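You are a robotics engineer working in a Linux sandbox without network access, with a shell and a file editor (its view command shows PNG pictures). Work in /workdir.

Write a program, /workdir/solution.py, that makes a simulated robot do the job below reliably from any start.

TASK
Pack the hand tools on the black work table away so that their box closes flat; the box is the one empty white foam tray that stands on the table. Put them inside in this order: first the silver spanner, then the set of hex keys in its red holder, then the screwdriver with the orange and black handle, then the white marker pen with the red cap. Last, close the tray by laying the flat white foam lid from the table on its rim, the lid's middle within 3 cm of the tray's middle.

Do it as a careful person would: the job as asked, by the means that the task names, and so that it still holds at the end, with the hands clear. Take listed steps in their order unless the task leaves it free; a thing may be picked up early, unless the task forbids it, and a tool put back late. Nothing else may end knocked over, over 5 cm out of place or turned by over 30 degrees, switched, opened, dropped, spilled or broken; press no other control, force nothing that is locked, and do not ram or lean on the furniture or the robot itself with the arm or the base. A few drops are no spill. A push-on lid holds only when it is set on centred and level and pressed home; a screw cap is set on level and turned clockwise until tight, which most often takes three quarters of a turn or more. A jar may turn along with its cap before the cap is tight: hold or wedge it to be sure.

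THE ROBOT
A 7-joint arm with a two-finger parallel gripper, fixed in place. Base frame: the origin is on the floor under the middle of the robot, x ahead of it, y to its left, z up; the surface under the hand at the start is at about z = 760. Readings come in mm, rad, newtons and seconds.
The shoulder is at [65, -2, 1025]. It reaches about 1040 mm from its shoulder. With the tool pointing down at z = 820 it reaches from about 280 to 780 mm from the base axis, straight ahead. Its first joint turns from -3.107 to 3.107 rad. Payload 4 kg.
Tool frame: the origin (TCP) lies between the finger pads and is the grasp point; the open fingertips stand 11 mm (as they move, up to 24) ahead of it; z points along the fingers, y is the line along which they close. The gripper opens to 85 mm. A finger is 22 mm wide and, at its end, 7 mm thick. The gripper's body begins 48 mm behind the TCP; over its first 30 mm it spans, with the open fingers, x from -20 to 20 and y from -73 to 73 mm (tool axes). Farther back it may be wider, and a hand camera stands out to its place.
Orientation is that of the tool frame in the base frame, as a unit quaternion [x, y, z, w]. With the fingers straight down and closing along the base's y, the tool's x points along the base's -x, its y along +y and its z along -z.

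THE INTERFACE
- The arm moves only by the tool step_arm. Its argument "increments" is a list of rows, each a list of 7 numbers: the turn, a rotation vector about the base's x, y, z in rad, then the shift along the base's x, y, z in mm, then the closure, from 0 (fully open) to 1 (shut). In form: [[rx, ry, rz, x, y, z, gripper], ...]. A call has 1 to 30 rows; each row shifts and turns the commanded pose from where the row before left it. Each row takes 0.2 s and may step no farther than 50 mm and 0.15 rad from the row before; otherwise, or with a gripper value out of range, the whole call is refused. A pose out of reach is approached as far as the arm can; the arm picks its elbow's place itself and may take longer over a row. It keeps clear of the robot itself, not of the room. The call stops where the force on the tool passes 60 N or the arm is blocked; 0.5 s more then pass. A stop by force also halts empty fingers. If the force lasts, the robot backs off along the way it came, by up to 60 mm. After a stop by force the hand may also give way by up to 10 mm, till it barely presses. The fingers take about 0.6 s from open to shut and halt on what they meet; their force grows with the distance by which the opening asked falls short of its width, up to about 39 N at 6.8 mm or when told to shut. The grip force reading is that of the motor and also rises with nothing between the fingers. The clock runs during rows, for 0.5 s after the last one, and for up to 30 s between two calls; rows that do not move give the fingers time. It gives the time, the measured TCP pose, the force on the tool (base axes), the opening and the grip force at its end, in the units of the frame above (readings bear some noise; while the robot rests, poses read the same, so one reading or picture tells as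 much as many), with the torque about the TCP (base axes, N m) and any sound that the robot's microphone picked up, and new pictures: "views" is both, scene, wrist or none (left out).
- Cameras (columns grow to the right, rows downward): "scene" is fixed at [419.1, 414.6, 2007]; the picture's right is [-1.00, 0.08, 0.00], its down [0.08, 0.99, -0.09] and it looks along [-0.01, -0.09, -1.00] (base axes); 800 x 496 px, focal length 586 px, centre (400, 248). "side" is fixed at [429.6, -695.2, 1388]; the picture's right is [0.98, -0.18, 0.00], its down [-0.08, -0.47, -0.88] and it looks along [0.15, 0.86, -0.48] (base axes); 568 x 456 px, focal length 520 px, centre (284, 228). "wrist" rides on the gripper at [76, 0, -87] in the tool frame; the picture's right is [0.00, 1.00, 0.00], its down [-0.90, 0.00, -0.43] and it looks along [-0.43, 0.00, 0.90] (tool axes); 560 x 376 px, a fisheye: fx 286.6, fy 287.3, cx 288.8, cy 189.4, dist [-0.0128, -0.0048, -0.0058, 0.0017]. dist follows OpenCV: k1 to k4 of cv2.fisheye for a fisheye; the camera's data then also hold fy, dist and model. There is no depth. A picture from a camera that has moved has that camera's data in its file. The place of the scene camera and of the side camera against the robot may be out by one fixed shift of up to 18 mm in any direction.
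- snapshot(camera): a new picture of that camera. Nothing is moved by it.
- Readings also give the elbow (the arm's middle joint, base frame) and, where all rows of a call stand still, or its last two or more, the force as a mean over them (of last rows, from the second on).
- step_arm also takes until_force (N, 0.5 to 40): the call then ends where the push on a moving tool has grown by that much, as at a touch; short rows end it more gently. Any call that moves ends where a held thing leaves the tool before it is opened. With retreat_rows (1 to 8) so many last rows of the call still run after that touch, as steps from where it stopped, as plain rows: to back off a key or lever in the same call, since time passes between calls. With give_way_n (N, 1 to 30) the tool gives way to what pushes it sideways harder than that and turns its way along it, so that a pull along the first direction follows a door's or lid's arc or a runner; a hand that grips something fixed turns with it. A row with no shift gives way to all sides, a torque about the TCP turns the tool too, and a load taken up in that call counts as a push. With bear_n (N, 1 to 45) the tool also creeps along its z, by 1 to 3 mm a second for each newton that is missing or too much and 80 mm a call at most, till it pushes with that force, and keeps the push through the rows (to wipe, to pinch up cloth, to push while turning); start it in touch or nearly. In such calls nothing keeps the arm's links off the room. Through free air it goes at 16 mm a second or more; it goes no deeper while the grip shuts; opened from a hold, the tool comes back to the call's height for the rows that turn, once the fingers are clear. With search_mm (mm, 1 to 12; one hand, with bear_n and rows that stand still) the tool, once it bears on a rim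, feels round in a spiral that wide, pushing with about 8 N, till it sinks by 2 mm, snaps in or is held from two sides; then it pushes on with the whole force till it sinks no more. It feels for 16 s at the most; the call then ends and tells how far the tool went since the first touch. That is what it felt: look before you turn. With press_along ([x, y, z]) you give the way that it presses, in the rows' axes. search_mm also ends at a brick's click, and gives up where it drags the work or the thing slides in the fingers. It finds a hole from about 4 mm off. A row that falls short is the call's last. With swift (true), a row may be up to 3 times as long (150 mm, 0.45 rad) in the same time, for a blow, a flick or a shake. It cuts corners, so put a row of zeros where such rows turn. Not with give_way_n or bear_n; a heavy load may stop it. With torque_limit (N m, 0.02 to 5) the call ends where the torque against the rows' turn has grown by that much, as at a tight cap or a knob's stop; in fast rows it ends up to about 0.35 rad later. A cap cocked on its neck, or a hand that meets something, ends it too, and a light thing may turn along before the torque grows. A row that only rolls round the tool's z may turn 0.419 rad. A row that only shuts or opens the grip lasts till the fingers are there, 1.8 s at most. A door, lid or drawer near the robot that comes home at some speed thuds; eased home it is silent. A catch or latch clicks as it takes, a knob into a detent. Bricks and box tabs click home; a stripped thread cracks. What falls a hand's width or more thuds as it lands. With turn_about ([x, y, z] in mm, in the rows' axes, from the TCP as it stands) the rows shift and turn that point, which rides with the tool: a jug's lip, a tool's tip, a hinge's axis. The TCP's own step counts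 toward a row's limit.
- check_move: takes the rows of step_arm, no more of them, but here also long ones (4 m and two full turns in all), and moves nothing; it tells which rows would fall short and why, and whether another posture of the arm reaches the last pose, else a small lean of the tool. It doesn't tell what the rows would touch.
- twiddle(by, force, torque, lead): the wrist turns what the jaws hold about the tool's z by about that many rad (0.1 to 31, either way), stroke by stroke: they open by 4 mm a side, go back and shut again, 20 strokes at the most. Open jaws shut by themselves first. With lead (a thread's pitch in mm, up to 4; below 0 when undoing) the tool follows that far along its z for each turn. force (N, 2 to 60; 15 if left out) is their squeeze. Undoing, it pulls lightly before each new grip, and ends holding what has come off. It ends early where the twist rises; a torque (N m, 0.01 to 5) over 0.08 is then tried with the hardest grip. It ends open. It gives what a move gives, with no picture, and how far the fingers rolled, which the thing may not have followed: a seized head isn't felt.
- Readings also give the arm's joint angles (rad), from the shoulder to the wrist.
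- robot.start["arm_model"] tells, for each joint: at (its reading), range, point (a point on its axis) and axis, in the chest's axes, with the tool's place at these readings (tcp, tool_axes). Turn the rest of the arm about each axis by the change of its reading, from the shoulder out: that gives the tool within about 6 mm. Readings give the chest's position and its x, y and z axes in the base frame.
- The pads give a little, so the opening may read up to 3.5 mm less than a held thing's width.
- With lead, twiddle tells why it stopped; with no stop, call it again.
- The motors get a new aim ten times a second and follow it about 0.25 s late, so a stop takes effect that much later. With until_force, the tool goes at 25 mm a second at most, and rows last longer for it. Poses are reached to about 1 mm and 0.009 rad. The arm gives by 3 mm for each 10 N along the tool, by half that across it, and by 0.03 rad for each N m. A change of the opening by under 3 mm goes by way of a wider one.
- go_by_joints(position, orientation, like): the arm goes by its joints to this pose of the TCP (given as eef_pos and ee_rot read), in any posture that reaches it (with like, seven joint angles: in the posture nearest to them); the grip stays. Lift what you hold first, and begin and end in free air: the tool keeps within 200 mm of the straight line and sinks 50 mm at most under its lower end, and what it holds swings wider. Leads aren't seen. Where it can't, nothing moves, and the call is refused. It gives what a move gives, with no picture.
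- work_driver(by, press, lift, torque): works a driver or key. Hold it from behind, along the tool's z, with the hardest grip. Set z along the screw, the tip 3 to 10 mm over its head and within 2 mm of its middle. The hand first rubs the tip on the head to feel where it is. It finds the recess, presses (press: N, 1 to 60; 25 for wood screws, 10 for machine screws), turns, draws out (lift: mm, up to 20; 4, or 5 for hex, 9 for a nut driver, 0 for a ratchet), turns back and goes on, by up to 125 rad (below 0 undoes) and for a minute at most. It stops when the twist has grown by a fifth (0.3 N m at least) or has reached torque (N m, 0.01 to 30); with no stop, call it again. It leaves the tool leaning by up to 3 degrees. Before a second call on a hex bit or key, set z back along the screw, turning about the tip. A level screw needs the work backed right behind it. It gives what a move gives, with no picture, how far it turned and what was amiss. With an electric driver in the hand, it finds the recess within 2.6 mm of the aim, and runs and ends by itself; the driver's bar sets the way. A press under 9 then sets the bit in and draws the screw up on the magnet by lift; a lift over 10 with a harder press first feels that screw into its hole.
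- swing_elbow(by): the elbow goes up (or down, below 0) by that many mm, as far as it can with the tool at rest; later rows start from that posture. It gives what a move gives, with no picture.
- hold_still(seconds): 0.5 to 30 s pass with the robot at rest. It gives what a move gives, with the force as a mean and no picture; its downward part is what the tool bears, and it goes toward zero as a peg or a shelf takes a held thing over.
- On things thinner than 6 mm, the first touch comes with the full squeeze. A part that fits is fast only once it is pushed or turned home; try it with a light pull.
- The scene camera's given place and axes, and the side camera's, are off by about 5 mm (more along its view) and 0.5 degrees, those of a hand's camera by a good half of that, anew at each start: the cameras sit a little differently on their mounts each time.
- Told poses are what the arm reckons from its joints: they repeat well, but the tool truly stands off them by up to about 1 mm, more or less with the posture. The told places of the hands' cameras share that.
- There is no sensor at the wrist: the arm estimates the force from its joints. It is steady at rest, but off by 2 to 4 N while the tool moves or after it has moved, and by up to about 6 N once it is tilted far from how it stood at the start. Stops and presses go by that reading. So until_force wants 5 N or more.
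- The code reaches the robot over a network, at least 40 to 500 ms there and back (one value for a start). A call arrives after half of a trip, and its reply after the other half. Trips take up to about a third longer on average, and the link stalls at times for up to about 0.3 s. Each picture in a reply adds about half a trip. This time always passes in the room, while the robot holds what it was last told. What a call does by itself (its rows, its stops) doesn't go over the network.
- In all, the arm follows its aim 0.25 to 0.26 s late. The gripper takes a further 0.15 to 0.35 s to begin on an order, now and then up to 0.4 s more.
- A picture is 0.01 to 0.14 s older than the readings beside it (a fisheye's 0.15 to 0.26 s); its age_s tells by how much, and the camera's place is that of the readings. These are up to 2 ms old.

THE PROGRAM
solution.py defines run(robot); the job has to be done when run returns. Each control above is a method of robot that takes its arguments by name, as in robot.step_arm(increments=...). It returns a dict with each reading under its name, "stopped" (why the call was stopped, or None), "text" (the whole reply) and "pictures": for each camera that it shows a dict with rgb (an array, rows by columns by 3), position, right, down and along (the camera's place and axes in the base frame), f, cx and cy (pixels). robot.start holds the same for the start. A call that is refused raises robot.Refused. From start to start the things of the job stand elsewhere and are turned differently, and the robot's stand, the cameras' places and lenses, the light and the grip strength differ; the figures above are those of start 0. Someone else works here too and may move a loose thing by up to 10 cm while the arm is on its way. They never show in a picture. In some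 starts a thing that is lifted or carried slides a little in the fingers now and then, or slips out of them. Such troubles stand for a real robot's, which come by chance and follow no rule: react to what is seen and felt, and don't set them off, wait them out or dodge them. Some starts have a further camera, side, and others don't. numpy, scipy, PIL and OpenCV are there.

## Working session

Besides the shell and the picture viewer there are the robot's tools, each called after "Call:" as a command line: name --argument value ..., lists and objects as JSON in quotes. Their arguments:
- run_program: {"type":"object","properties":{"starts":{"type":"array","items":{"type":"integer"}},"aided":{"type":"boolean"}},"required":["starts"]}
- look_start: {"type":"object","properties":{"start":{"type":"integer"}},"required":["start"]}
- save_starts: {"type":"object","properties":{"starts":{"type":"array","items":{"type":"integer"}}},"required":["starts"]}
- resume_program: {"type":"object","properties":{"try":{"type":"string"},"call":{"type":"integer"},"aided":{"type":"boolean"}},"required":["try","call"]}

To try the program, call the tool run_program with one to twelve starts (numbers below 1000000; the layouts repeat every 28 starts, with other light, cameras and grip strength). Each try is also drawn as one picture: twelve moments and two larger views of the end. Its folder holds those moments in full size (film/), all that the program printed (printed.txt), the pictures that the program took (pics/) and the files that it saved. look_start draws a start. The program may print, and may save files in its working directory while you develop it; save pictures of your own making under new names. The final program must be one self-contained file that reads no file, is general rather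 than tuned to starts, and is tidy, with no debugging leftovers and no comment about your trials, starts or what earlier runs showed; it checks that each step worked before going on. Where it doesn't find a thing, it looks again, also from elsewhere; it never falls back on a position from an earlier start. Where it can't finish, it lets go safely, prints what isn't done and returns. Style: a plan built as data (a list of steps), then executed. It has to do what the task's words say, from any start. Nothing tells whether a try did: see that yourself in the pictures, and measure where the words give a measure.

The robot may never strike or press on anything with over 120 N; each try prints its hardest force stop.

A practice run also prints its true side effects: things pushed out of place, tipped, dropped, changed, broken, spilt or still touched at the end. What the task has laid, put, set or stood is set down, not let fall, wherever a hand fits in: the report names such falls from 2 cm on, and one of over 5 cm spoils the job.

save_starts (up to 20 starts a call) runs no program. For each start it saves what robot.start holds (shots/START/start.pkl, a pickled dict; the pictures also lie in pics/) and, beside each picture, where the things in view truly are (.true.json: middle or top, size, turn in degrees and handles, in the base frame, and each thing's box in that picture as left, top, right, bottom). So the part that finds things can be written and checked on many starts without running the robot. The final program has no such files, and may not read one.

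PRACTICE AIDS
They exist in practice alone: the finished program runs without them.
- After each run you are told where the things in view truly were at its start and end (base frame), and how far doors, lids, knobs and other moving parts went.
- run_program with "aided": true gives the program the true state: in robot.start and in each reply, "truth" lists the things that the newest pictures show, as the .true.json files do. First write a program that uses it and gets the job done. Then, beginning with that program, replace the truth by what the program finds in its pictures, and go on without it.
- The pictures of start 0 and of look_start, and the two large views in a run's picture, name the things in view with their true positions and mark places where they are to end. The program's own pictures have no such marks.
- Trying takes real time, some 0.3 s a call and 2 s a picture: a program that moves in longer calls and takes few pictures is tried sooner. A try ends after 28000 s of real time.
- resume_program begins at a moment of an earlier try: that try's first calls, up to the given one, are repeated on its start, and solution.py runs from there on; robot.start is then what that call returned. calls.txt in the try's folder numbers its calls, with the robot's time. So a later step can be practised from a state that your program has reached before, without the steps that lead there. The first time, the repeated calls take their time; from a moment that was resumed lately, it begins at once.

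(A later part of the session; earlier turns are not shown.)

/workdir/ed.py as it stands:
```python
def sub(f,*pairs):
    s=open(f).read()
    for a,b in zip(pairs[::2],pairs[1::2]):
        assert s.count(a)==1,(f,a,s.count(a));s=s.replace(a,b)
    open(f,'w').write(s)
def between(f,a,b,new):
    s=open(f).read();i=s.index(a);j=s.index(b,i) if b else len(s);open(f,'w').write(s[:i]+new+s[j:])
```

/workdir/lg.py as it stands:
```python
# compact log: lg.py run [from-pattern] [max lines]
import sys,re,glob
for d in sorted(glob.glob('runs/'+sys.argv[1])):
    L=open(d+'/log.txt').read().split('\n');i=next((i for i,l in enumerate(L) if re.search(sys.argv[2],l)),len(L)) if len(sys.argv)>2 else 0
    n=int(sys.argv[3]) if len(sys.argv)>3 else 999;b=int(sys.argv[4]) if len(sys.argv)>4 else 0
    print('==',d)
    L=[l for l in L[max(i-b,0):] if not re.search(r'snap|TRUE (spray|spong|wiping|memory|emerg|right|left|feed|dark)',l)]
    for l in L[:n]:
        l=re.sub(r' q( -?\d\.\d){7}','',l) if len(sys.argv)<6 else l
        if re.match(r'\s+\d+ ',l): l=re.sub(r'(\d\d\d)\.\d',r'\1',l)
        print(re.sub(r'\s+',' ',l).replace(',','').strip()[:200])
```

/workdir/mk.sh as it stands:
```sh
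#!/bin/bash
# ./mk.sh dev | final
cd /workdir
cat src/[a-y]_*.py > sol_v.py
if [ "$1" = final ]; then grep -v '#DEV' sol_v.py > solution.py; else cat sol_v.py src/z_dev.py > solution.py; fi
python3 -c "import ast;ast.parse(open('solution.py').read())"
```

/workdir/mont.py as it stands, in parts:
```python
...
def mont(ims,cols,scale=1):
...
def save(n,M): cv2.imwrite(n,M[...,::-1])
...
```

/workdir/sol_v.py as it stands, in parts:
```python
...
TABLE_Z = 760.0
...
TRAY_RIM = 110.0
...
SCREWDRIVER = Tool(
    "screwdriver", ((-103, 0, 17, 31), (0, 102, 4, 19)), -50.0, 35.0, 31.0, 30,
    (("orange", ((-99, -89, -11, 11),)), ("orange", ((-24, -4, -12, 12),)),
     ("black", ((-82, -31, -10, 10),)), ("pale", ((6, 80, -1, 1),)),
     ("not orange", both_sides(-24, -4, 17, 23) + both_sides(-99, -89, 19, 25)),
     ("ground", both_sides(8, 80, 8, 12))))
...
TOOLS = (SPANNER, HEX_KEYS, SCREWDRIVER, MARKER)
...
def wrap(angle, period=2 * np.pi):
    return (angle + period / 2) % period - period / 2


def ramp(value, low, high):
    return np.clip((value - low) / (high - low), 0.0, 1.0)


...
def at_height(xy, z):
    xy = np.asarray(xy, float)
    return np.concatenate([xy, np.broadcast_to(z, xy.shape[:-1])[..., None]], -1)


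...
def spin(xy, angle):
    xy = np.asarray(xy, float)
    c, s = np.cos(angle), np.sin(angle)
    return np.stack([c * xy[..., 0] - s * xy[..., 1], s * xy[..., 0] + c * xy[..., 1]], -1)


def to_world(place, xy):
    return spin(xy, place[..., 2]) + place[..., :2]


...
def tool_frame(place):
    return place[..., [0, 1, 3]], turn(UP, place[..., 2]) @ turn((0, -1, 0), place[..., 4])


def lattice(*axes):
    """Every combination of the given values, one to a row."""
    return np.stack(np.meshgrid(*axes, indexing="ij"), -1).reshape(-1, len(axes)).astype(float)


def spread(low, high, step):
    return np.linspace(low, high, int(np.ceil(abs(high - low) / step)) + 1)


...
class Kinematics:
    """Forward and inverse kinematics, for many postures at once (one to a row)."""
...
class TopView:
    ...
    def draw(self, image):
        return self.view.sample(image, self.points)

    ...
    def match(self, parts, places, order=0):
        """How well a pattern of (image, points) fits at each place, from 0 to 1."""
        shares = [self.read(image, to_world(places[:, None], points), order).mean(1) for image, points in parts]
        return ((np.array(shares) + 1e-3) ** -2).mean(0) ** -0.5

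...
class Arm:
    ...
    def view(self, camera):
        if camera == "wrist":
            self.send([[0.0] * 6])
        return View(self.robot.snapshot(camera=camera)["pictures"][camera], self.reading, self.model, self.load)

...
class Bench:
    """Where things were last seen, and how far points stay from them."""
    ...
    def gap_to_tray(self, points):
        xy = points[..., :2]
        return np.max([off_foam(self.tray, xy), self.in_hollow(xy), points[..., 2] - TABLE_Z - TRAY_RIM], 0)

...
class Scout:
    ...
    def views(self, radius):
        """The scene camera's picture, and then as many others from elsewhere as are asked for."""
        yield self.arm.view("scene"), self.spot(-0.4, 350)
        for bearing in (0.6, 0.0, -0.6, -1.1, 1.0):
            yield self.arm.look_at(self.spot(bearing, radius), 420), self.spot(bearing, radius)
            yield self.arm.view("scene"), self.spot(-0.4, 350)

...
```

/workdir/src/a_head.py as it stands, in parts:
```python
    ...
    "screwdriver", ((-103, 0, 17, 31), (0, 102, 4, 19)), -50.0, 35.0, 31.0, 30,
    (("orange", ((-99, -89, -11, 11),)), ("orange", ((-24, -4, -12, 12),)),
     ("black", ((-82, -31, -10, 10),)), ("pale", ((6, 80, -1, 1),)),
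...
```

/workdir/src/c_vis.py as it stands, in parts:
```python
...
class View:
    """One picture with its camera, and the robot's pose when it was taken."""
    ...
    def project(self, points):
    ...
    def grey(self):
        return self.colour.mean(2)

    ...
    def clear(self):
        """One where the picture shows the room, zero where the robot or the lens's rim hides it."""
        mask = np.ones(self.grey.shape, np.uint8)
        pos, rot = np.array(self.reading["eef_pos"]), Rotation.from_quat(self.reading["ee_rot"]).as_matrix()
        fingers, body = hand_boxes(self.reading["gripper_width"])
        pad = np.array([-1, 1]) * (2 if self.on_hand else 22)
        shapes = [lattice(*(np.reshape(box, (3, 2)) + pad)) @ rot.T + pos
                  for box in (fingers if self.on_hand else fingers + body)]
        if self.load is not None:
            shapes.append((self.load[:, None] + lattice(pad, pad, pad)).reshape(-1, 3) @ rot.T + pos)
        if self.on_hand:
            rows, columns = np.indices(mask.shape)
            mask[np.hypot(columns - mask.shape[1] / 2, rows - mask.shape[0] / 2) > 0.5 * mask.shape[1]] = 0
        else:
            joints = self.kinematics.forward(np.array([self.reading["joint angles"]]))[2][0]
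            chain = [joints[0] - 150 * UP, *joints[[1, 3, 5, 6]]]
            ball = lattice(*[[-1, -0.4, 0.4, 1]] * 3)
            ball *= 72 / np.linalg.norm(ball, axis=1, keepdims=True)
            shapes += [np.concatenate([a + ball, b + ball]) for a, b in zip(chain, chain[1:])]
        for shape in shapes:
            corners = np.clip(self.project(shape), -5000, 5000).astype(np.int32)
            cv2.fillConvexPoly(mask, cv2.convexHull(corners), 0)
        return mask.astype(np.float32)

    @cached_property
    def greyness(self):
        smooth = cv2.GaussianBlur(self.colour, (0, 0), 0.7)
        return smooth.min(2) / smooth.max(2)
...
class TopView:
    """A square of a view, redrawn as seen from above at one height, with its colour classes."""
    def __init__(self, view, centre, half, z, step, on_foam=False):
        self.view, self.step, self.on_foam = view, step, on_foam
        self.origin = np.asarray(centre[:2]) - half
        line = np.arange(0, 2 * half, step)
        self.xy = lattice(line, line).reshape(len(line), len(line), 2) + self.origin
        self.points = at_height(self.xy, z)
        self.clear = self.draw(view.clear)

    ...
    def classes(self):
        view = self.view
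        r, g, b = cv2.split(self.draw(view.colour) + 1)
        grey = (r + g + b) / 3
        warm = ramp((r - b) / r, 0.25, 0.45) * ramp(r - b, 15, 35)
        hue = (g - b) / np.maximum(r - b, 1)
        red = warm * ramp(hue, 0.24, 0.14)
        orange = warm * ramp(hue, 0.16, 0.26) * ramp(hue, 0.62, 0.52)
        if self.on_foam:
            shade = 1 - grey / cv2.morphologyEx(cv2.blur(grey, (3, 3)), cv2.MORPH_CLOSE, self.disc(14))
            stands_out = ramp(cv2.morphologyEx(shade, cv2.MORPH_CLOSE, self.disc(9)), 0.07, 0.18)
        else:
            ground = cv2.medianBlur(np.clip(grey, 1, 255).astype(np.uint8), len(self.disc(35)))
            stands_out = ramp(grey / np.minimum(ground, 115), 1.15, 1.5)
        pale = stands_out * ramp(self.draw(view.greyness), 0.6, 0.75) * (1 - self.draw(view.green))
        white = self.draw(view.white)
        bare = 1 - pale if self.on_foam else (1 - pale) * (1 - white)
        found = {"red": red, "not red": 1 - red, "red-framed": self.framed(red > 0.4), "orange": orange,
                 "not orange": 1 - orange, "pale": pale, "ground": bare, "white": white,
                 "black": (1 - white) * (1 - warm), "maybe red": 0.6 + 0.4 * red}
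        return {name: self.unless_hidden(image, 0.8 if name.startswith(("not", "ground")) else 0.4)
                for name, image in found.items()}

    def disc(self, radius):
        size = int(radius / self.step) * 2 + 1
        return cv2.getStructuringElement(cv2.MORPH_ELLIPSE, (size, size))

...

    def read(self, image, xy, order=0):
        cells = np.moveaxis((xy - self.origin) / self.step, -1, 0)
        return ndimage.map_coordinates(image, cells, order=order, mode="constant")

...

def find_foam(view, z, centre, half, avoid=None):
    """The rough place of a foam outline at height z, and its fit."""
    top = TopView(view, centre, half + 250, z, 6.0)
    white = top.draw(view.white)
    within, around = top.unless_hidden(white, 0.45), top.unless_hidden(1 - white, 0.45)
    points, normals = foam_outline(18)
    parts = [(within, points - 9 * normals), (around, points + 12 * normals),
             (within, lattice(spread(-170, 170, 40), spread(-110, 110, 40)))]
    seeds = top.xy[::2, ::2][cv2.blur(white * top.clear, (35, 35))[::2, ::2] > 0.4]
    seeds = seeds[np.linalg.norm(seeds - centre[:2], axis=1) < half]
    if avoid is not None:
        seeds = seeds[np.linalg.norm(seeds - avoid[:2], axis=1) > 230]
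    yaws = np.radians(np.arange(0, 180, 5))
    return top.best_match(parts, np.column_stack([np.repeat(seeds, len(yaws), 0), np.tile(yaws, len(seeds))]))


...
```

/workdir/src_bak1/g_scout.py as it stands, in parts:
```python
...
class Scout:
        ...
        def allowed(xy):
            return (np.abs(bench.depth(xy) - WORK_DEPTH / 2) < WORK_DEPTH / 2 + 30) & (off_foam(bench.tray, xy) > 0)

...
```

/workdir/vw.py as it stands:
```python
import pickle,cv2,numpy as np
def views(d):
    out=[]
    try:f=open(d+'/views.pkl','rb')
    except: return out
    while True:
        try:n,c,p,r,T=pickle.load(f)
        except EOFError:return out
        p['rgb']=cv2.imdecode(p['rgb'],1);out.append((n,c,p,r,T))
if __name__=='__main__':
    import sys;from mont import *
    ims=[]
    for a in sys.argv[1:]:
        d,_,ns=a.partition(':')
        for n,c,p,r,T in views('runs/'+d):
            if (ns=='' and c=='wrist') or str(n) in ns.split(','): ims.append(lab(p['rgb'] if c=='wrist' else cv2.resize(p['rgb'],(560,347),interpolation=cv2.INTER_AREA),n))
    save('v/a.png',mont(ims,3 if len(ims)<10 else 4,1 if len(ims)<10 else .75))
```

```bash
cd /workdir && cat > ev.py <<'E'
# one-line event summary per run
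import sys,re,glob
for d in sorted(glob.glob('runs/'+sys.argv[1])):
    o=[];n=0
    for l in open(d+'/log.txt'):
        m=re.match(r'\s+(\d+) ',l)
        if m:n=m[1]
        l=l.strip()
        if l.startswith('REST'):o.append('['+re.sub(r'REST (...).*wall',r'\1',l)+']')
        if l.startswith('SETBACK') and 'dropped' not in l:o.append(f'{n}:'+re.sub(r'\b(the|is|a|to|it|of|was)\b ','',l[8:])[:60 if 'cut' in l else 34]+';')
        if l.startswith('DONE'):o.append('OK')
        if l.startswith('STEP') and 'find' not in l:o.append('#'+(l.split()[3][:3] if 'put' in l else l.split()[1]))
        if l.startswith(('Not done','Traceback')):o.append(l[:70])
        if l.startswith('RAKE'):o.append('rake')
    print(d[5:],' '.join(o))
E
python3 ev.py '015_*'
```

```text
015_start12 [spa -66 z 764.0 tilt 1] 50:hand has no room take or set down; [hex 12 z 795.0 tilt 0] 81:hand has no room take or set down; [scr 34 z 789.0 tilt 173] 112:hand has no room take or set down; 120:marker pen no longer where was; 129:marker pen no longer where was; 138:marker pen no longer where was; 147:marker pen no longer where was; 156:marker pen no longer where was; 165:marker pen no longer where was; 174:marker pen no longer where was; 183:marker pen no longer where was;
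015_start14 [spa 25 z 785.0 tilt 179] 50:hand has no room take or set down; 64:move cut short (stopped in row 3: held thing left tool; comm; 80:move cut short (stopped in row 3: held thing left tool; comm; [hex -243 z 774.0 tilt 0] [hex -26 z 884.0 tilt 0] 142:hand has no room take or set down; [scr -128 z 775.0 tilt 0] [scr 46 z 839.0 tilt 33] 211:screwdriver no longer where was; 227:screwdriver no longer where was; 243:screwdriver no longer where was; 259:screwdriver no longer where was; 275:screwdriver no longer where was; 291:screwdriver no longer where was; [mar 34 z 790.0 tilt 18] 330:fingers met something on way down; 342:fingers met something on way down; 354:fingers met something on way down; 366:fingers met something on way down; 378:fingers met something on way down; 390:fingers met something on way down; 402:fingers met something on way down;
015_start18 [spa 53 z 785.0 tilt 1] 60:spanner not between fingers; 76:spanner not between fingers; 82:hand has no room take or set down; [hex -230 z 774.0 tilt 180] [hex -25 z 884.0 tilt 180] 147:hand has no room take or set down; [scr -52 z 851.0 tilt 89] 211:screwdriver not be seen; 222:marker pen no longer where was; 227:hand has no room take or set down;
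015_start19 [spa 60 z 785.0 tilt 1] 61:spanner not between fingers; 77:spanner not between fingers; 97:spanner not between fingers; 113:spanner not between fingers; 129:spanner not between fingers; 145:spanner not between fingers; 161:spanner not between fingers; 178:has slipped out fingers; 193:move cut short (stopped in row 3: held thing left tool; comm; [hex 40 z 795.0 tilt 0] [hex -94 z 775.0 tilt 180] OK [scr 9 z 852.0 tilt 45] 307:hand has no room take or set down; 311:hand has no room take or set down;
015_start6 [spa 55 z 785.0 tilt 1] 50:hand has no room take or set down; 64:move cut short (stopped in row 3: held thing left tool; comm; [hex 8 z 803.0 tilt 95] 96:hand has no room take or set down; [scr -80 z 768.0 tilt 157] [scr -138 z 775.0 tilt 22] OK 178:hand has no room take or set down;
015_start9 35:move cut short (stopped in row 10: held thing left tool; com; 47:spanner no longer where was; 61:spanner no longer where was; 75:spanner no longer where was; 89:spanner no longer where was; 103:spanner no longer where was; 117:spanner no longer where was; 131:spanner no longer where was; [hex 76 z 799.0 tilt 90] [hex -256 z 778.0 tilt 90] OK [scr -100 z 775.0 tilt 22] [scr -140 z 775.0 tilt 21] 287:screwdriver no longer where was; 301:screwdriver no longer where was; 315:screwdriver no longer where was; 329:screwdriver no longer where was; OK 363:marker pen no longer where was; 372:marker pen no longer where was; 381:marker pen no longer where was; 390:marker pen no longer where was; 399:marker pen no longer where was; 408:marker pen no longer where was; 417:marker pen no longer where was; 426:marker pen no longer where was;
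```

```bash
cd /workdir && python3 lg.py 015_start12 "^   120 " 5 9 | grep -v step; python3 lg.py 015_start9 "^   47 " 8 9| grep -v step; python3 lg.py 015_start9 "^   287 " 8 9| grep -v step;python3 lg.py 015_start9 "^   363 " 8 9| grep -v step;  python3 lg.py 015_start12 "^   120 " 2; python3 lg.py 015_start6 "^   178 " 8 | grep -v step; python3 vw.py 015_start12:120 015_start9:47,287,363 015_start6:178 015_start19:58
```

```text
== runs/015_start12
see hex key set [452.66 522.43 2.14] 0.98
see screwdriver [524.38 483.53 2.33] 0.86
see marker pen [455.45 568.04 4.99] 0.73
PLAN marker pen -20.0 [180. 20. -10. 0.] 32.0 [537.08 584.77 4.63 781. 0. ]
== runs/015_start9
PLAN spanner 3.0 [ 0. 0. 0. 10.] 46.0 [521.66 581.12 5.67 781. 0. ]
see spanner [ 80.72 625.63 2.19] 0.85
== runs/015_start9
PLAN screwdriver -50.0 [ 0. -10. 0. -10.] 63.0 [472.86 611.51 2.88 781. 0. ]
see screwdriver [217.57 533.22 1.72] 0.83
== runs/015_start9
see spanner [493.2 591.81 5.89] 0.67
see hex key set [462.82 672.81 0.07] 0.95
see screwdriver [494.2 591.69 2.68] 0.94
see marker pen [460.2 699.36 5.7 ] 0.79
PLAN marker pen -50.0 [180. 0. 20. -20.] 50.0 [587.41 607.31 8.47 781. 0. ]
TRUE load button [415 1101 839 0 0]
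== runs/015_start12
see marker pen [422.78 580.32 5.45] 0.77
SETBACK the marker pen is no longer where it was
== runs/015_start6
see spanner [439.05 616.69 1.93] 0.91
see hex key set [424.05 557.82 5.36] 0.91
see screwdriver [540.43 630.27 1.95] 0.96
see marker pen [386.8 622.91 5.27] 0.79
SETBACK the hand has no room to take it or to set it down
```

View /workdir/v/a.png

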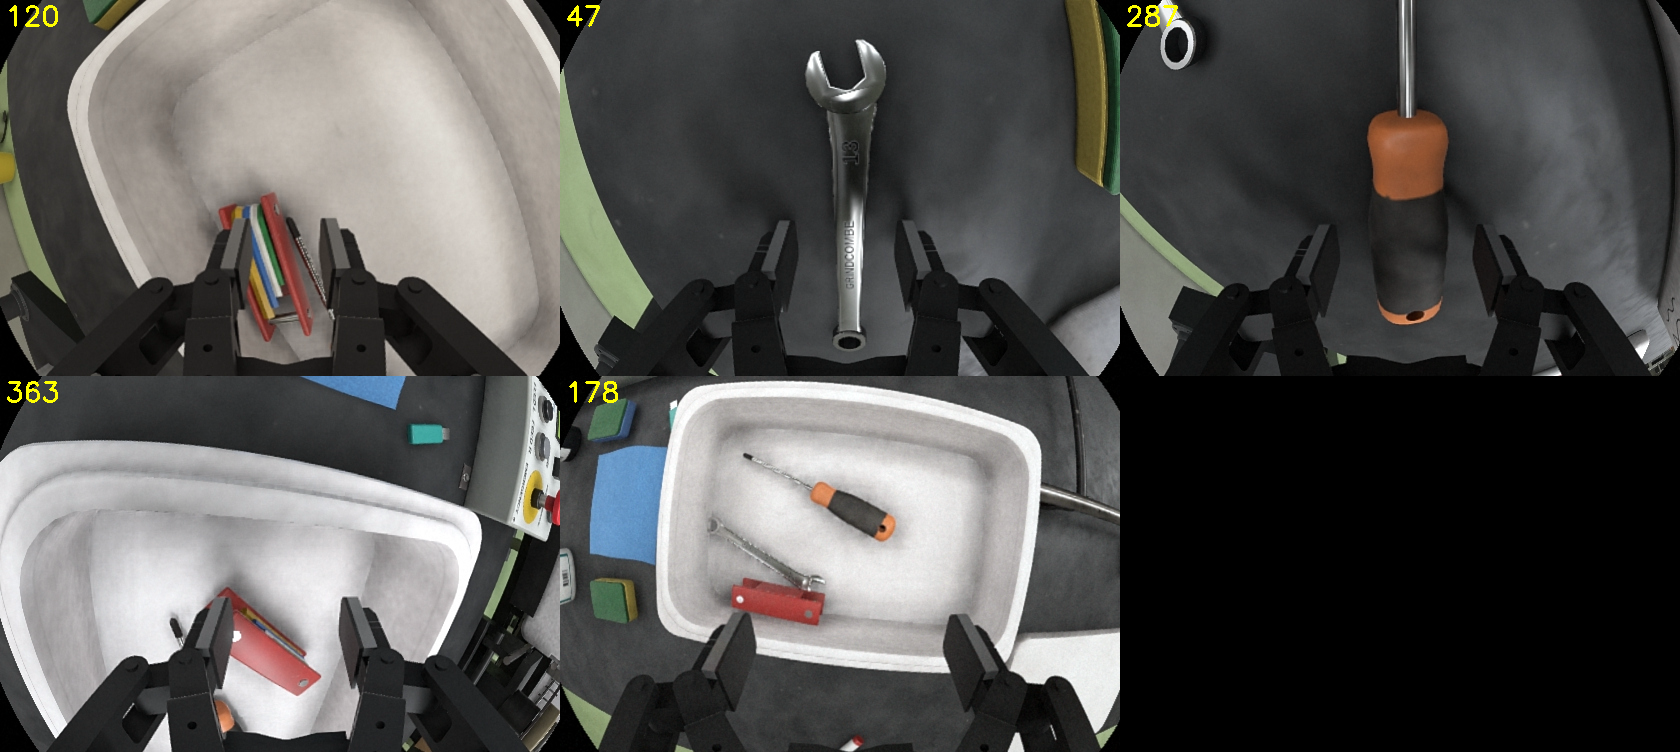

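```bash
cd /workdir && grep -E "see spanner|TRUE spanner" runs/015_start9/log.txt | head -9; python3 lg.py 015_start19 "^   61 " 17 15 | cut -c1-100;  python3 lg.py 015_start18 "^   60 " 17 15 | cut -c1-100
```

```text
      TRUE spanner [28, 614, 764, 149, 1]
  see spanner [497.48 455.89   5.63] 0.65
  see spanner [ 22.29 616.32   2.6 ] 0.9
  see spanner [ 25.16 615.07   2.59] 0.91
  see spanner [ 28.29 612.57   2.59] 0.83
  see spanner [ 32.04 610.69   2.59] 0.73
      TRUE spanner [27, 612, 764, 149, 1]
      TRUE spanner [28, 612, 799, 149, 1]
      TRUE spanner [28, 612, 914, 149, 1]
== runs/015_start19
see spanner [587.57 546.9 3.81] 0.93
PLAN spanner 3.0 [180. 10. -10. -10.] 36.0 [631.4 517.22 3.22 781. 0. ]
52 step 4 95.5 [581 522 935] F [0 -1 1] w 36.5 0
53 step 3 97.1 [582 522 878] F [1 0 0] w 36.5 0
54 step 1 98.2 [582 522 877] F [0 0 0] w 36.5 0
see spanner [588.82 546.65 3.83] 0.95
56 step 2 100 [585 532 833] F [0 -1 1] w 36.5 0
57 step 9 uf 103 [586 538 809] F [-1 -1 2] w 36.5 0
58 step 1 104 [586 538 810] F [0 -1 2] w 36.5 0
see spanner [586.2 544.4 3.73] 0.78
60 step 3 107 [586 538 811] F [1 -1 2] w 0.0 24
TRUE spanner [586 549 785 -140 1]
61 step 3 109 [586 538 809] F [0 -1 2] w 36.0 0
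TRUE spanner [586 549 785 -138 1]
TRUE rim of the w [625 570 870 96 0]
SETBACK the spanner is not between the fingers
62 step 3 111 [584 529 843] F [1 0 0] w 36.0 0
== runs/015_start18
see screwdriver [221.77 344.68 3.55] 0.58
see marker pen [243.61 638.99 4.1 ] 0.53
PLAN spanner 3.0 [180. 20. -10. -10.] 28.0 [490.29 605.4 4.59 781. 0. ]
51 step 11 72.9 [505 520 935] F [-1 -1 0] w 27.5 0
52 step 3 74.2 [505 519 876] F [1 1 1] w 27.5 0
53 step 1 75.0 [505 519 875] F [1 0 1] w 27.5 0
see spanner [476.65 547.56 5.13] 0.91
55 step 2 77.1 [492 532 833] F [1 0 0] w 27.5 0
56 step 9 uf 79.5 [485 538 810] F [0 1 -1] w 27.5 0
57 step 1 80.4 [485 538 811] F [-1 0 -1] w 27.5 0
see spanner [474.77 551.31 1.95] 0.85
59 step 3 82.8 [486 538 812] F [0 1 2] w 0.0 24
TRUE spanner [474 545 785 -66 1]
60 step 3 84.4 [485 537 811] F [0 1 1] w 28.0 0
TRUE spanner [466 542 785 -71 1]
SETBACK the spanner is not between the fingers
61 step 3 85.7 [495 529 843] F [2 0 -1] w 28.0 0
```

```bash
cd /workdir && cat > dv.py <<'E'
import re,glob,ast;from vw import views
def cases(g):
    for d in sorted(glob.glob('runs/'+g)):
        V={n:(p,r,T) for n,c,p,r,T in views(d)};cur=[]
        for l in open(d+'/log.txt'):
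            m=re.match(r'\s+(\d+) snap',l)
            if m:n=int(m[1])
            if l.startswith('DVIEW'): cur.append(V[n]);info=[ast.literal_eval(x) for x in re.findall(r'\[.*?\]',l)]
            if l.startswith('REST') and cur: yield d,l[5:].strip(),cur,info;cur=[]
if __name__=='__main__':
    from mont import *
    ims=[lab(v[0]['rgb'],l[:3]+d[-2:]) for d,l,cur,i in cases(sys.argv[1]) if float(l.split()[-3])>810 or 'mark' in l for v in cur[:2]]
    save('v/a.png',mont(ims,4,.65))
E
python3 dv.py '015_*'
```

```text
(no output)
```

View /workdir/v/a.png

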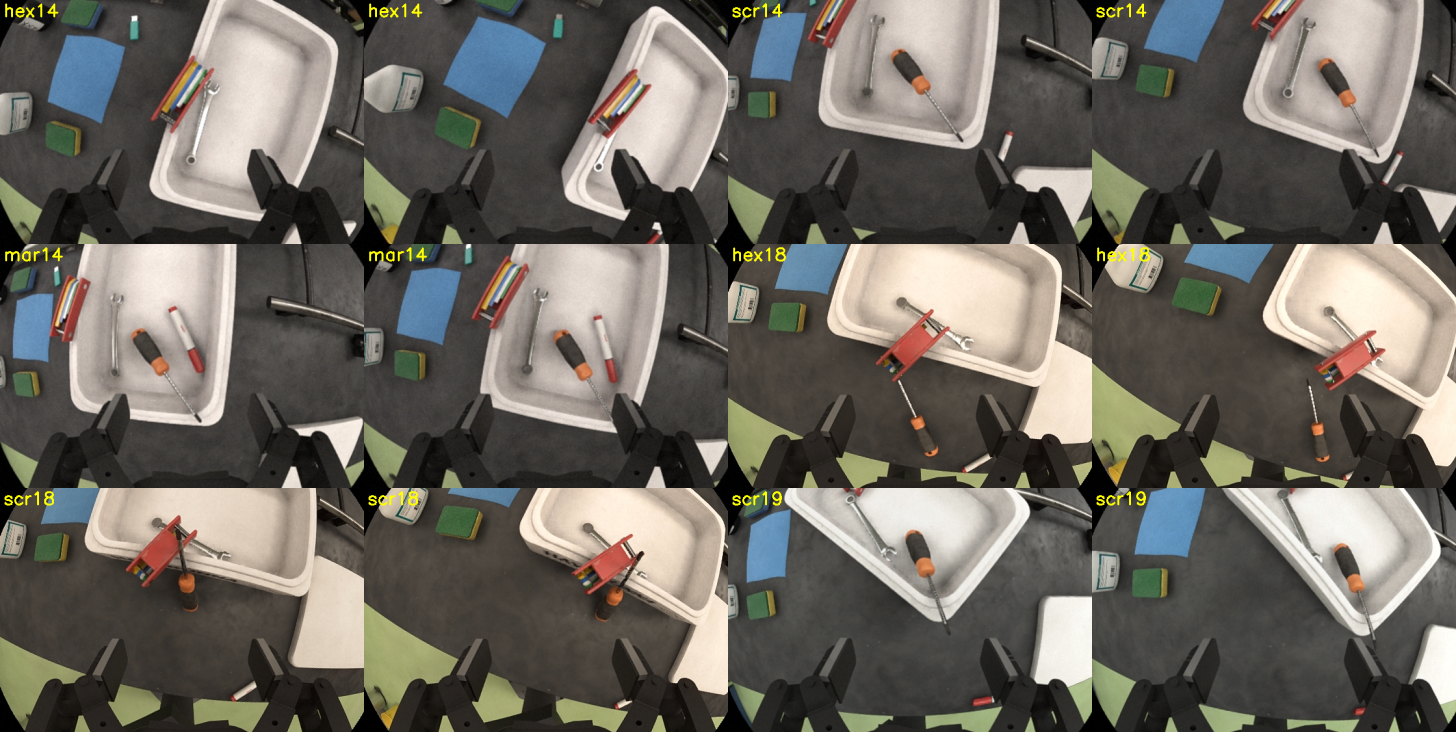

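```bash
cd /workdir && python3 - <<'E'
from ed import *
sub('src/c_vis.py','self.view, self.step, self.on_foam = view, step, on_foam','self.view, self.z, self.step, self.on_foam = view, z, step, on_foam')
between('src/c_vis.py','        if self.on_foam:\n            shade','        pale = ','''        ground = cv2.medianBlur(np.clip(grey, 1, 255).astype(np.uint8), len(self.disc(35)))
        stands_out = ramp(grey / np.minimum(ground, 115), 1.15, 1.5)
        if self.on_foam:
            filled = cv2.morphologyEx(cv2.blur(grey, (3, 3)), cv2.MORPH_CLOSE, self.disc(14))
            shade = cv2.morphologyEx(1 - grey / filled, cv2.MORPH_CLOSE, self.disc(9))
            foam = cv2.morphologyEx(filled, cv2.MORPH_OPEN, self.disc(20)) > 115
            stands_out = np.where(ndimage.binary_dilation(foam, iterations=2), ramp(shade, 0.07, 0.18), stands_out)
''')
between('src/c_vis.py','    def read(self','def find_foam','''    def read(self, image, points, order=0):
        """An image's values at points of its plane, or where points at other heights show in it."""
        if points.shape[-1] == 3:
            rays = points - self.view.eye
            points = self.view.eye[:2] + rays[..., :2] * (self.z - self.view.eye[2]) / rays[..., 2:]
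        cells = np.moveaxis((points - self.origin) / self.step, -1, 0)
        return ndimage.map_coordinates(image, cells, order=order, mode="constant")

    def pattern(self, tool):
        """A tool's looks as parts: (top view, image of a colour class, points that should be of that class)."""
        return [(self, self.classes[colour],
                 np.concatenate([lattice(spread(x0, x1, 4), spread(y0, y1, 2.5)) for x0, x1, y0, y1 in patches]))
                for colour, patches in tool.looks]

    def seeds(self, image, step):
        skip = max(1, round(step / self.step))
        return self.xy[::skip, ::skip][cv2.blur(image * self.clear, (3, 3))[::skip, ::skip] > 0.3]


def laid_out(places, points):
    """Where a pattern's points lie at each place: in a plane, or in space if the places have height and slope."""
    if places.shape[1] == 3:
        return to_world(places[:, None], points)
    origin, axes = tool_frame(places)
    return origin[:, None] + points @ axes[..., :2].swapaxes(1, 2)


def match(parts, places, order=0):
    """How well a pattern fits at each place, from 0 to 1; its weakest parts count most."""
    shares = [top.read(image, laid_out(places, points), order).mean(1) for top, image, points in parts]
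    return ((np.array(shares) + 1e-3) ** -2).mean(0) ** -0.5


def best_match(parts, places, steps, least=0.08):
    """The best place for a pattern, polished, and its fit; weak places are weeded out part by part."""
    for top, image, points in parts:
        few = points[::max(1, len(points) // 7)]
        places = places[top.read(image, laid_out(places, few)).mean(1) > least]
    if not len(places):
        return None, 0.0
    rough = match([(top, image, points[::3]) for top, image, points in parts], places)
    reverse = np.abs(wrap(places[:, 2] - places[rough.argmax(), 2])) > np.pi / 2
    leaders = places[[rough.argmax(), (rough * reverse).argmax()]]
    smooth = [(top, cv2.GaussianBlur(image, (0, 0), 1.2), points) for top, image, points in parts]
    for leader, size in product(leaders, (2, 2, 1, 1, 1, 0.5, 0.5, 0.25)):
        near = leader + size * lattice(*np.outer(steps, [0, -1, 1]))
        leader[:] = near[np.argmax(match(smooth, near, 1))]
    fits = match(parts, leaders, 1)
    return leaders[fits.argmax()], fits.max()


def find_tool(top, tool, allowed):
    """The place of a tool that lies flat in a top view, among the points that `allowed` admits, and its fit."""
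    parts = top.pattern(tool)
    _, image, points = parts[0]
    seeds = top.seeds(image, 3)
    yaws = np.radians(np.arange(0, 360, 4))
    middles = seeds[allowed(seeds), None] - spin(points.mean(0), yaws)
    return best_match(parts, at_height(middles, yaws).reshape(-1, 3), [top.step, top.step, 0.02])


def find_tool_in_space(tops, tool, allowed):
    """The place of a tool, at any height and slope, that several top views agree on, and its fit."""
    parts = [part for alike in zip(*(top.pattern(tool) for top in tops)) for part in alike]
    line = np.arange(-180, 180, 5)
    seeds = lattice(line, line, np.arange(5, TRAY_RIM + 35, 8)) + at_height(tops[0].xy.mean((0, 1)), TABLE_Z)
    for top, image, _ in parts[:len(tops)]:
        seeds = seeds[top.read(cv2.blur(image, (5, 5)), seeds) > 0.6]
    seeds = np.random.default_rng(0).permutation(seeds[allowed(seeds)])[:1200]
    turns = lattice([0], [0], np.radians(np.arange(0, 360, 8)), [0], np.radians(spread(-72, 72, 12)))
    turns[:, [0, 1, 3]] -= laid_out(turns, parts[0][2]).mean(1)
    places = np.insert(seeds, [2, 3], 0, axis=1)[:, None] + turns
    place, fit = best_match(parts, places.reshape(-1, 5), [1.5, 1.5, 0.02, 2.5, 0.04], 0.3)
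    return (place - [0, 0, 0, tool.height / 2, 0] if fit else None), fit


''')
sub('src/c_vis.py','''    parts = [(within, points - 9 * normals), (around, points + 12 * normals),
             (within, lattice(''','''    parts = [(top, within, points - 9 * normals), (top, around, points + 12 * normals),
             (top, within, lattice(''',
'''    return top.best_match(parts, np.column_stack([np.repeat(seeds, len(yaws), 0), np.tile(yaws, len(seeds))]))''',
'''    places = np.column_stack([np.repeat(seeds, len(yaws), 0), np.tile(yaws, len(seeds))])
    return best_match(parts, places, [top.step, top.step, 0.02])''',
'''    return (place - [0, 0, 0, tool.height / 2, 0] if fit else None), fit''','''    if fit:
        place[[0, 1, 3]] -= tool_frame(place)[1][:, 2] * tool.height / 2
    return place, fit''',
'''        for shape in shapes:
            corners = np.clip(self.project(shape), -5000, 5000).astype(np.int32)
            cv2.fillConvexPoly(mask, cv2.convexHull(corners), 0)
        return mask.astype(np.float32)
''','''        for shape in shapes:
            self.blot_out(mask, shape)
        return mask

    def blot_out(self, mask, shape):
        corners = np.clip(self.project(shape), -5000, 5000).astype(np.int32)
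        cv2.fillConvexPoly(mask, cv2.convexHull(corners), 0)
''','mask = np.ones(self.grey.shape, np.uint8)','mask = np.ones(self.grey.shape, np.float32)')
E
cat > t9.py <<'E'
import sys,time;from sol_v import *;from dv import cases
K=Kinematics(eval(open('src/z_dev.py').read().split('KSTART= ')[1]));np.set_printoptions(precision=0,suppress=True)
for d,l,cur,(tray,lid,edge,c) in cases(sys.argv[1]):
    b=Bench();b.tray,b.lid,b.edge=map(np.array,(tray,lid,edge));t=[t for t in TOOLS if l.startswith(t.name)][0]
    T=[v for n,v in cur[-1][2].items() if t.name[:6] in n][0]
    if np.hypot(T[0]-c[0],T[1]-c[1])>170:continue
    tops=[TopView(View(p,r,K),np.array(c),280,825,1.5,True) for p,r,_ in cur];t0=time.time()
    al=lambda p:b.gap_to_tray(p)>3
    q,f=find_tool_in_space(tops,t,al);t1=time.time()-t0
    print(d[-2:],l[:3],'z',T[2],'tilt',T[4],'| %.2f'%f,f and (tool_frame(q)[0]+tool_frame(q)[1][:,2]*t.height/2-T[:3]),f and np.degrees([wrap(q[2]-np.radians(T[3])),q[4]]),'%.1fs'%t1)
E
./mk.sh; python3 t9.py '015_*'
```

```text
12 spa z 764.0 tilt 1 | 0.87 [-1.  1.  0.] [ 1. -3.] 1.6s
12 hex z 795.0 tilt 0 | 0.94 [-6.  8.  8.] [176. -39.] 9.2s
12 scr z 789.0 tilt 173 | 0.93 [-5.  1. 12.] [ 1. -3.] 0.7s
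14 spa z 785.0 tilt 179 | 0.77 [  0.  10. -11.] [ 9. -9.] 2.2s
14 hex z 884.0 tilt 0 | 0.97 [ 0.  1. -1.] [179.  -8.] 5.7s
14 scr z 775.0 tilt 0 | 0.98 [-1. -0. -1.] [-0. -7.] 0.7s
14 scr z 839.0 tilt 33 | 0.87 [-2.  0. -3.] [-1. 22.] 0.7s
14 mar z 790.0 tilt 18 | 0.85 [-0. -1.  4.] [ 1. -5.] 1.2s
18 spa z 785.0 tilt 1 | 0.93 [-2.  0.  0.] [-0. -2.] 3.4s
18 hex z 884.0 tilt 180 | 0.97 [-0.  2.  7.] [-0. -3.] 6.9s
18 scr z 851.0 tilt 89 | 0.69 [-6. -3.  3.] [ 1. 57.] 0.7s
19 spa z 785.0 tilt 1 | 0.66 [ 36.  28. -24.] [-12.  24.] 1.5s
19 hex z 795.0 tilt 0 | 0.99 [5. 1. 6.] [-0.  8.] 10.2s
19 hex z 775.0 tilt 180 | 0.92 [-0. -4. 12.] [  6. -25.] 8.4s
19 scr z 852.0 tilt 45 | 0.00 0.0 0.0 0.4s
t6 spa z 785.0 tilt 1 | 0.76 [ -7. -22.  32.] [-173.   30.] 3.4s
t6 hex z 803.0 tilt 95 | 0.84 [-3. -2.  5.] [-180.   -1.] 4.7s
t6 scr z 768.0 tilt 157 | 0.98 [-3. -0. 11.] [-1. -8.] 0.7s
t6 scr z 775.0 tilt 22 | 0.99 [-2. -3.  5.] [ 2. -7.] 0.7s
t9 hex z 799.0 tilt 90 | 0.91 [-2.  2. -0.] [-180.   -6.] 7.2s
t9 scr z 775.0 tilt 21 | 0.97 [-3.  3.  0.] [ 2. -8.] 0.7s
```

```bash
cd /workdir && cat > x1.py <<'E'
import sys,time;from sol_v import *;from dv import cases;from mont import *
K=Kinematics(eval(open('src/z_dev.py').read().split('KSTART= ')[1]));np.set_printoptions(precision=2,suppress=True)
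for d,l,cur,(tray,lid,edge,c) in cases('015_start19'):
    if l[:3]!='scr':continue
    t=SCREWDRIVER;T=[v for n,v in cur[-1][2].items() if t.name[:6] in n][0];print(T,c)
    tops=[TopView(View(p,r,K),np.array(c),280,825,1.5,True) for p,r,_ in cur]
    for sl in(.5,.6):
      q=np.array([[T[0]+.5,T[1]+.5,np.radians(T[3]),T[2],sl]])
      for top in tops:print(np.array([top.read(i,laid_out(q,p)).mean() for _,i,p in top.pattern(t)]))
    save('v/a.png',mont([np.clip(x,0,255).astype(np.uint8) for top in tops[:2] for x in (top.draw(top.view.colour),255*top.classes['pale'],255*top.classes['orange'])],6,.7))
E
python3 x1.py
```

```text
(550.0, 431.0, 852.0, -118.0, 45) [527.3436577485116, 431.4702178108672, 810.0]
[0.59 0.91 0.93 1.   1.   0.36]
[0.71 0.92 0.96 0.91 0.98 0.46]
[0.17 0.88 0.78 0.92 0.96 0.56]
[0.13 0.9  0.89 1.   0.99 0.34]
[0.46 0.91 0.94 1.   0.94 0.56]
[0.   0.91 0.65 0.91 0.98 0.54]
```

View /workdir/v/a.png

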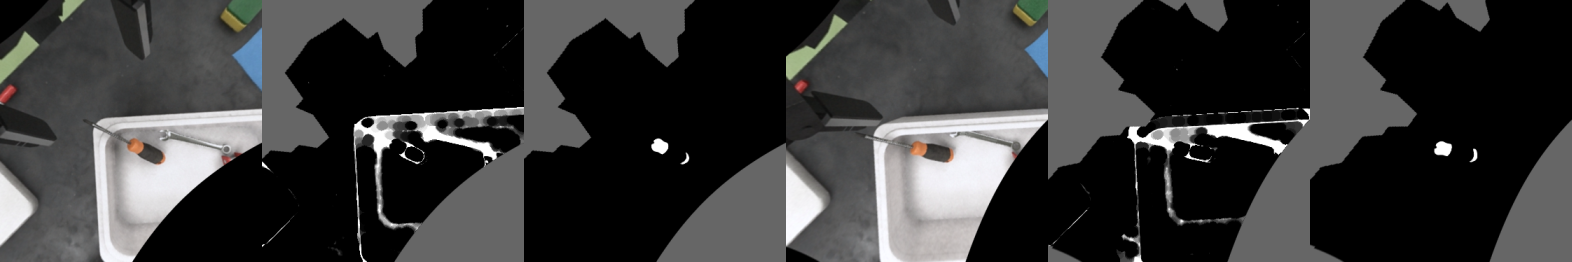

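```bash
cd /workdir && python3 - <<'E'
from ed import *
sub('src/a_head.py','(("orange", ((-99, -89, -11, 11),)), ("orange", ((-24, -4, -12, 12),)),','(("orange", ((-24, -4, -12, 12),)), ("orange", ((-102, -90, -11, 11),)),')
sub('src/c_vis.py','ramp(shade, 0.07, 0.18)','ramp(shade, 0.12, 0.22)','self.disc(9)','self.disc(8)','steps, least=0.08)','steps)','> least]','> 0.08]',', 0.04], 0.3)',', 0.04])','[:1200]','[:500]')
E
./mk.sh; python3 t9.py '015_*'; python3 t7.py
```

```text
12 spa z 764.0 tilt 1 | 0.87 [-1.  1.  0.] [ 1. -3.] 1.7s
12 hex z 795.0 tilt 0 | 0.94 [-9. 13.  6.] [-7. 54.] 9.7s
12 scr z 789.0 tilt 173 | 0.92 [-5.  2.  9.] [ 1. -3.] 0.7s
14 spa z 785.0 tilt 179 | 0.82 [-2.  6. -8.] [ 4. -7.] 1.9s
14 hex z 884.0 tilt 0 | 0.97 [ 0.  1. -1.] [179.  -8.] 9.7s
14 scr z 775.0 tilt 0 | 0.98 [-1. -1. -3.] [-0. -6.] 0.7s
14 scr z 839.0 tilt 33 | 0.86 [-3. -0. -2.] [-1. 23.] 0.7s
14 mar z 790.0 tilt 18 | 0.92 [ 1. -1.  1.] [ 0. -3.] 2.2s
18 spa z 785.0 tilt 1 | 0.95 [-0.  0. -2.] [-0. -2.] 2.4s
18 hex z 884.0 tilt 180 | 0.97 [-0.  2.  7.] [-0. -3.] 9.2s
18 scr z 851.0 tilt 89 | 0.69 [-4.  2.  5.] [ 2. 54.] 0.7s
19 spa z 785.0 tilt 1 | 0.83 [ 1. -0. -4.] [-1. -3.] 1.5s
19 hex z 795.0 tilt 0 | 0.99 [5. 1. 6.] [-0.  8.] 10.0s
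19 hex z 775.0 tilt 180 | 0.92 [-0. -4. 12.] [  6. -25.] 9.7s
19 scr z 852.0 tilt 45 | 0.71 [ 2. -0.  8.] [-2. 30.] 0.7s
t6 spa z 785.0 tilt 1 | 0.90 [-6. -0. -1.] [-0.  5.] 2.7s
t6 hex z 803.0 tilt 95 | 0.84 [-3. -2.  5.] [-180.   -1.] 8.5s
t6 scr z 768.0 tilt 157 | 0.98 [-4.  0. 10.] [-1. -7.] 0.8s
t6 scr z 775.0 tilt 22 | 0.98 [-2. -2.  4.] [ 2. -6.] 0.7s
t9 hex z 799.0 tilt 90 | 0.91 [-2.  2. -0.] [-180.   -6.] 8.9s
t9 scr z 775.0 tilt 21 | 0.97 [-3.  3. -1.] [ 2. -7.] 0.7s
runs/014_start1 floor 0.00 | rim 0.43 | lid 0.00 | TRUE 0.86 [-1. -5.] 0
runs/014_start10 floor 0.00 | rim 0.52 | lid 0.00 | TRUE 0.91 [ 5. -7.] 0
runs/014_start15 floor 0.00 | rim 0.56 | lid 0.00 | TRUE 0.93 [-1. -2.] 0
runs/014_start2 floor 0.00 | rim 0.61 | lid 0.00 | TRUE 0.88 [6. 5.] 0
runs/014_start4 floor 0.00 | rim 0.54 | lid 0.00 | TRUE 0.92 [5. 2.] -1
runs/014_start5 floor 0.00 | rim 0.53 | lid 0.00 | TRUE 0.94 [6. 1.] 0
runs/014_start7 floor 0.00 | rim 0.60 | lid 0.00 | TRUE 0.69 [-1. -6.] 0
runs/014_start8 floor 0.00 | rim 0.42 | lid 0.00 | TRUE 0.89 [ 3. -3.] 2
```

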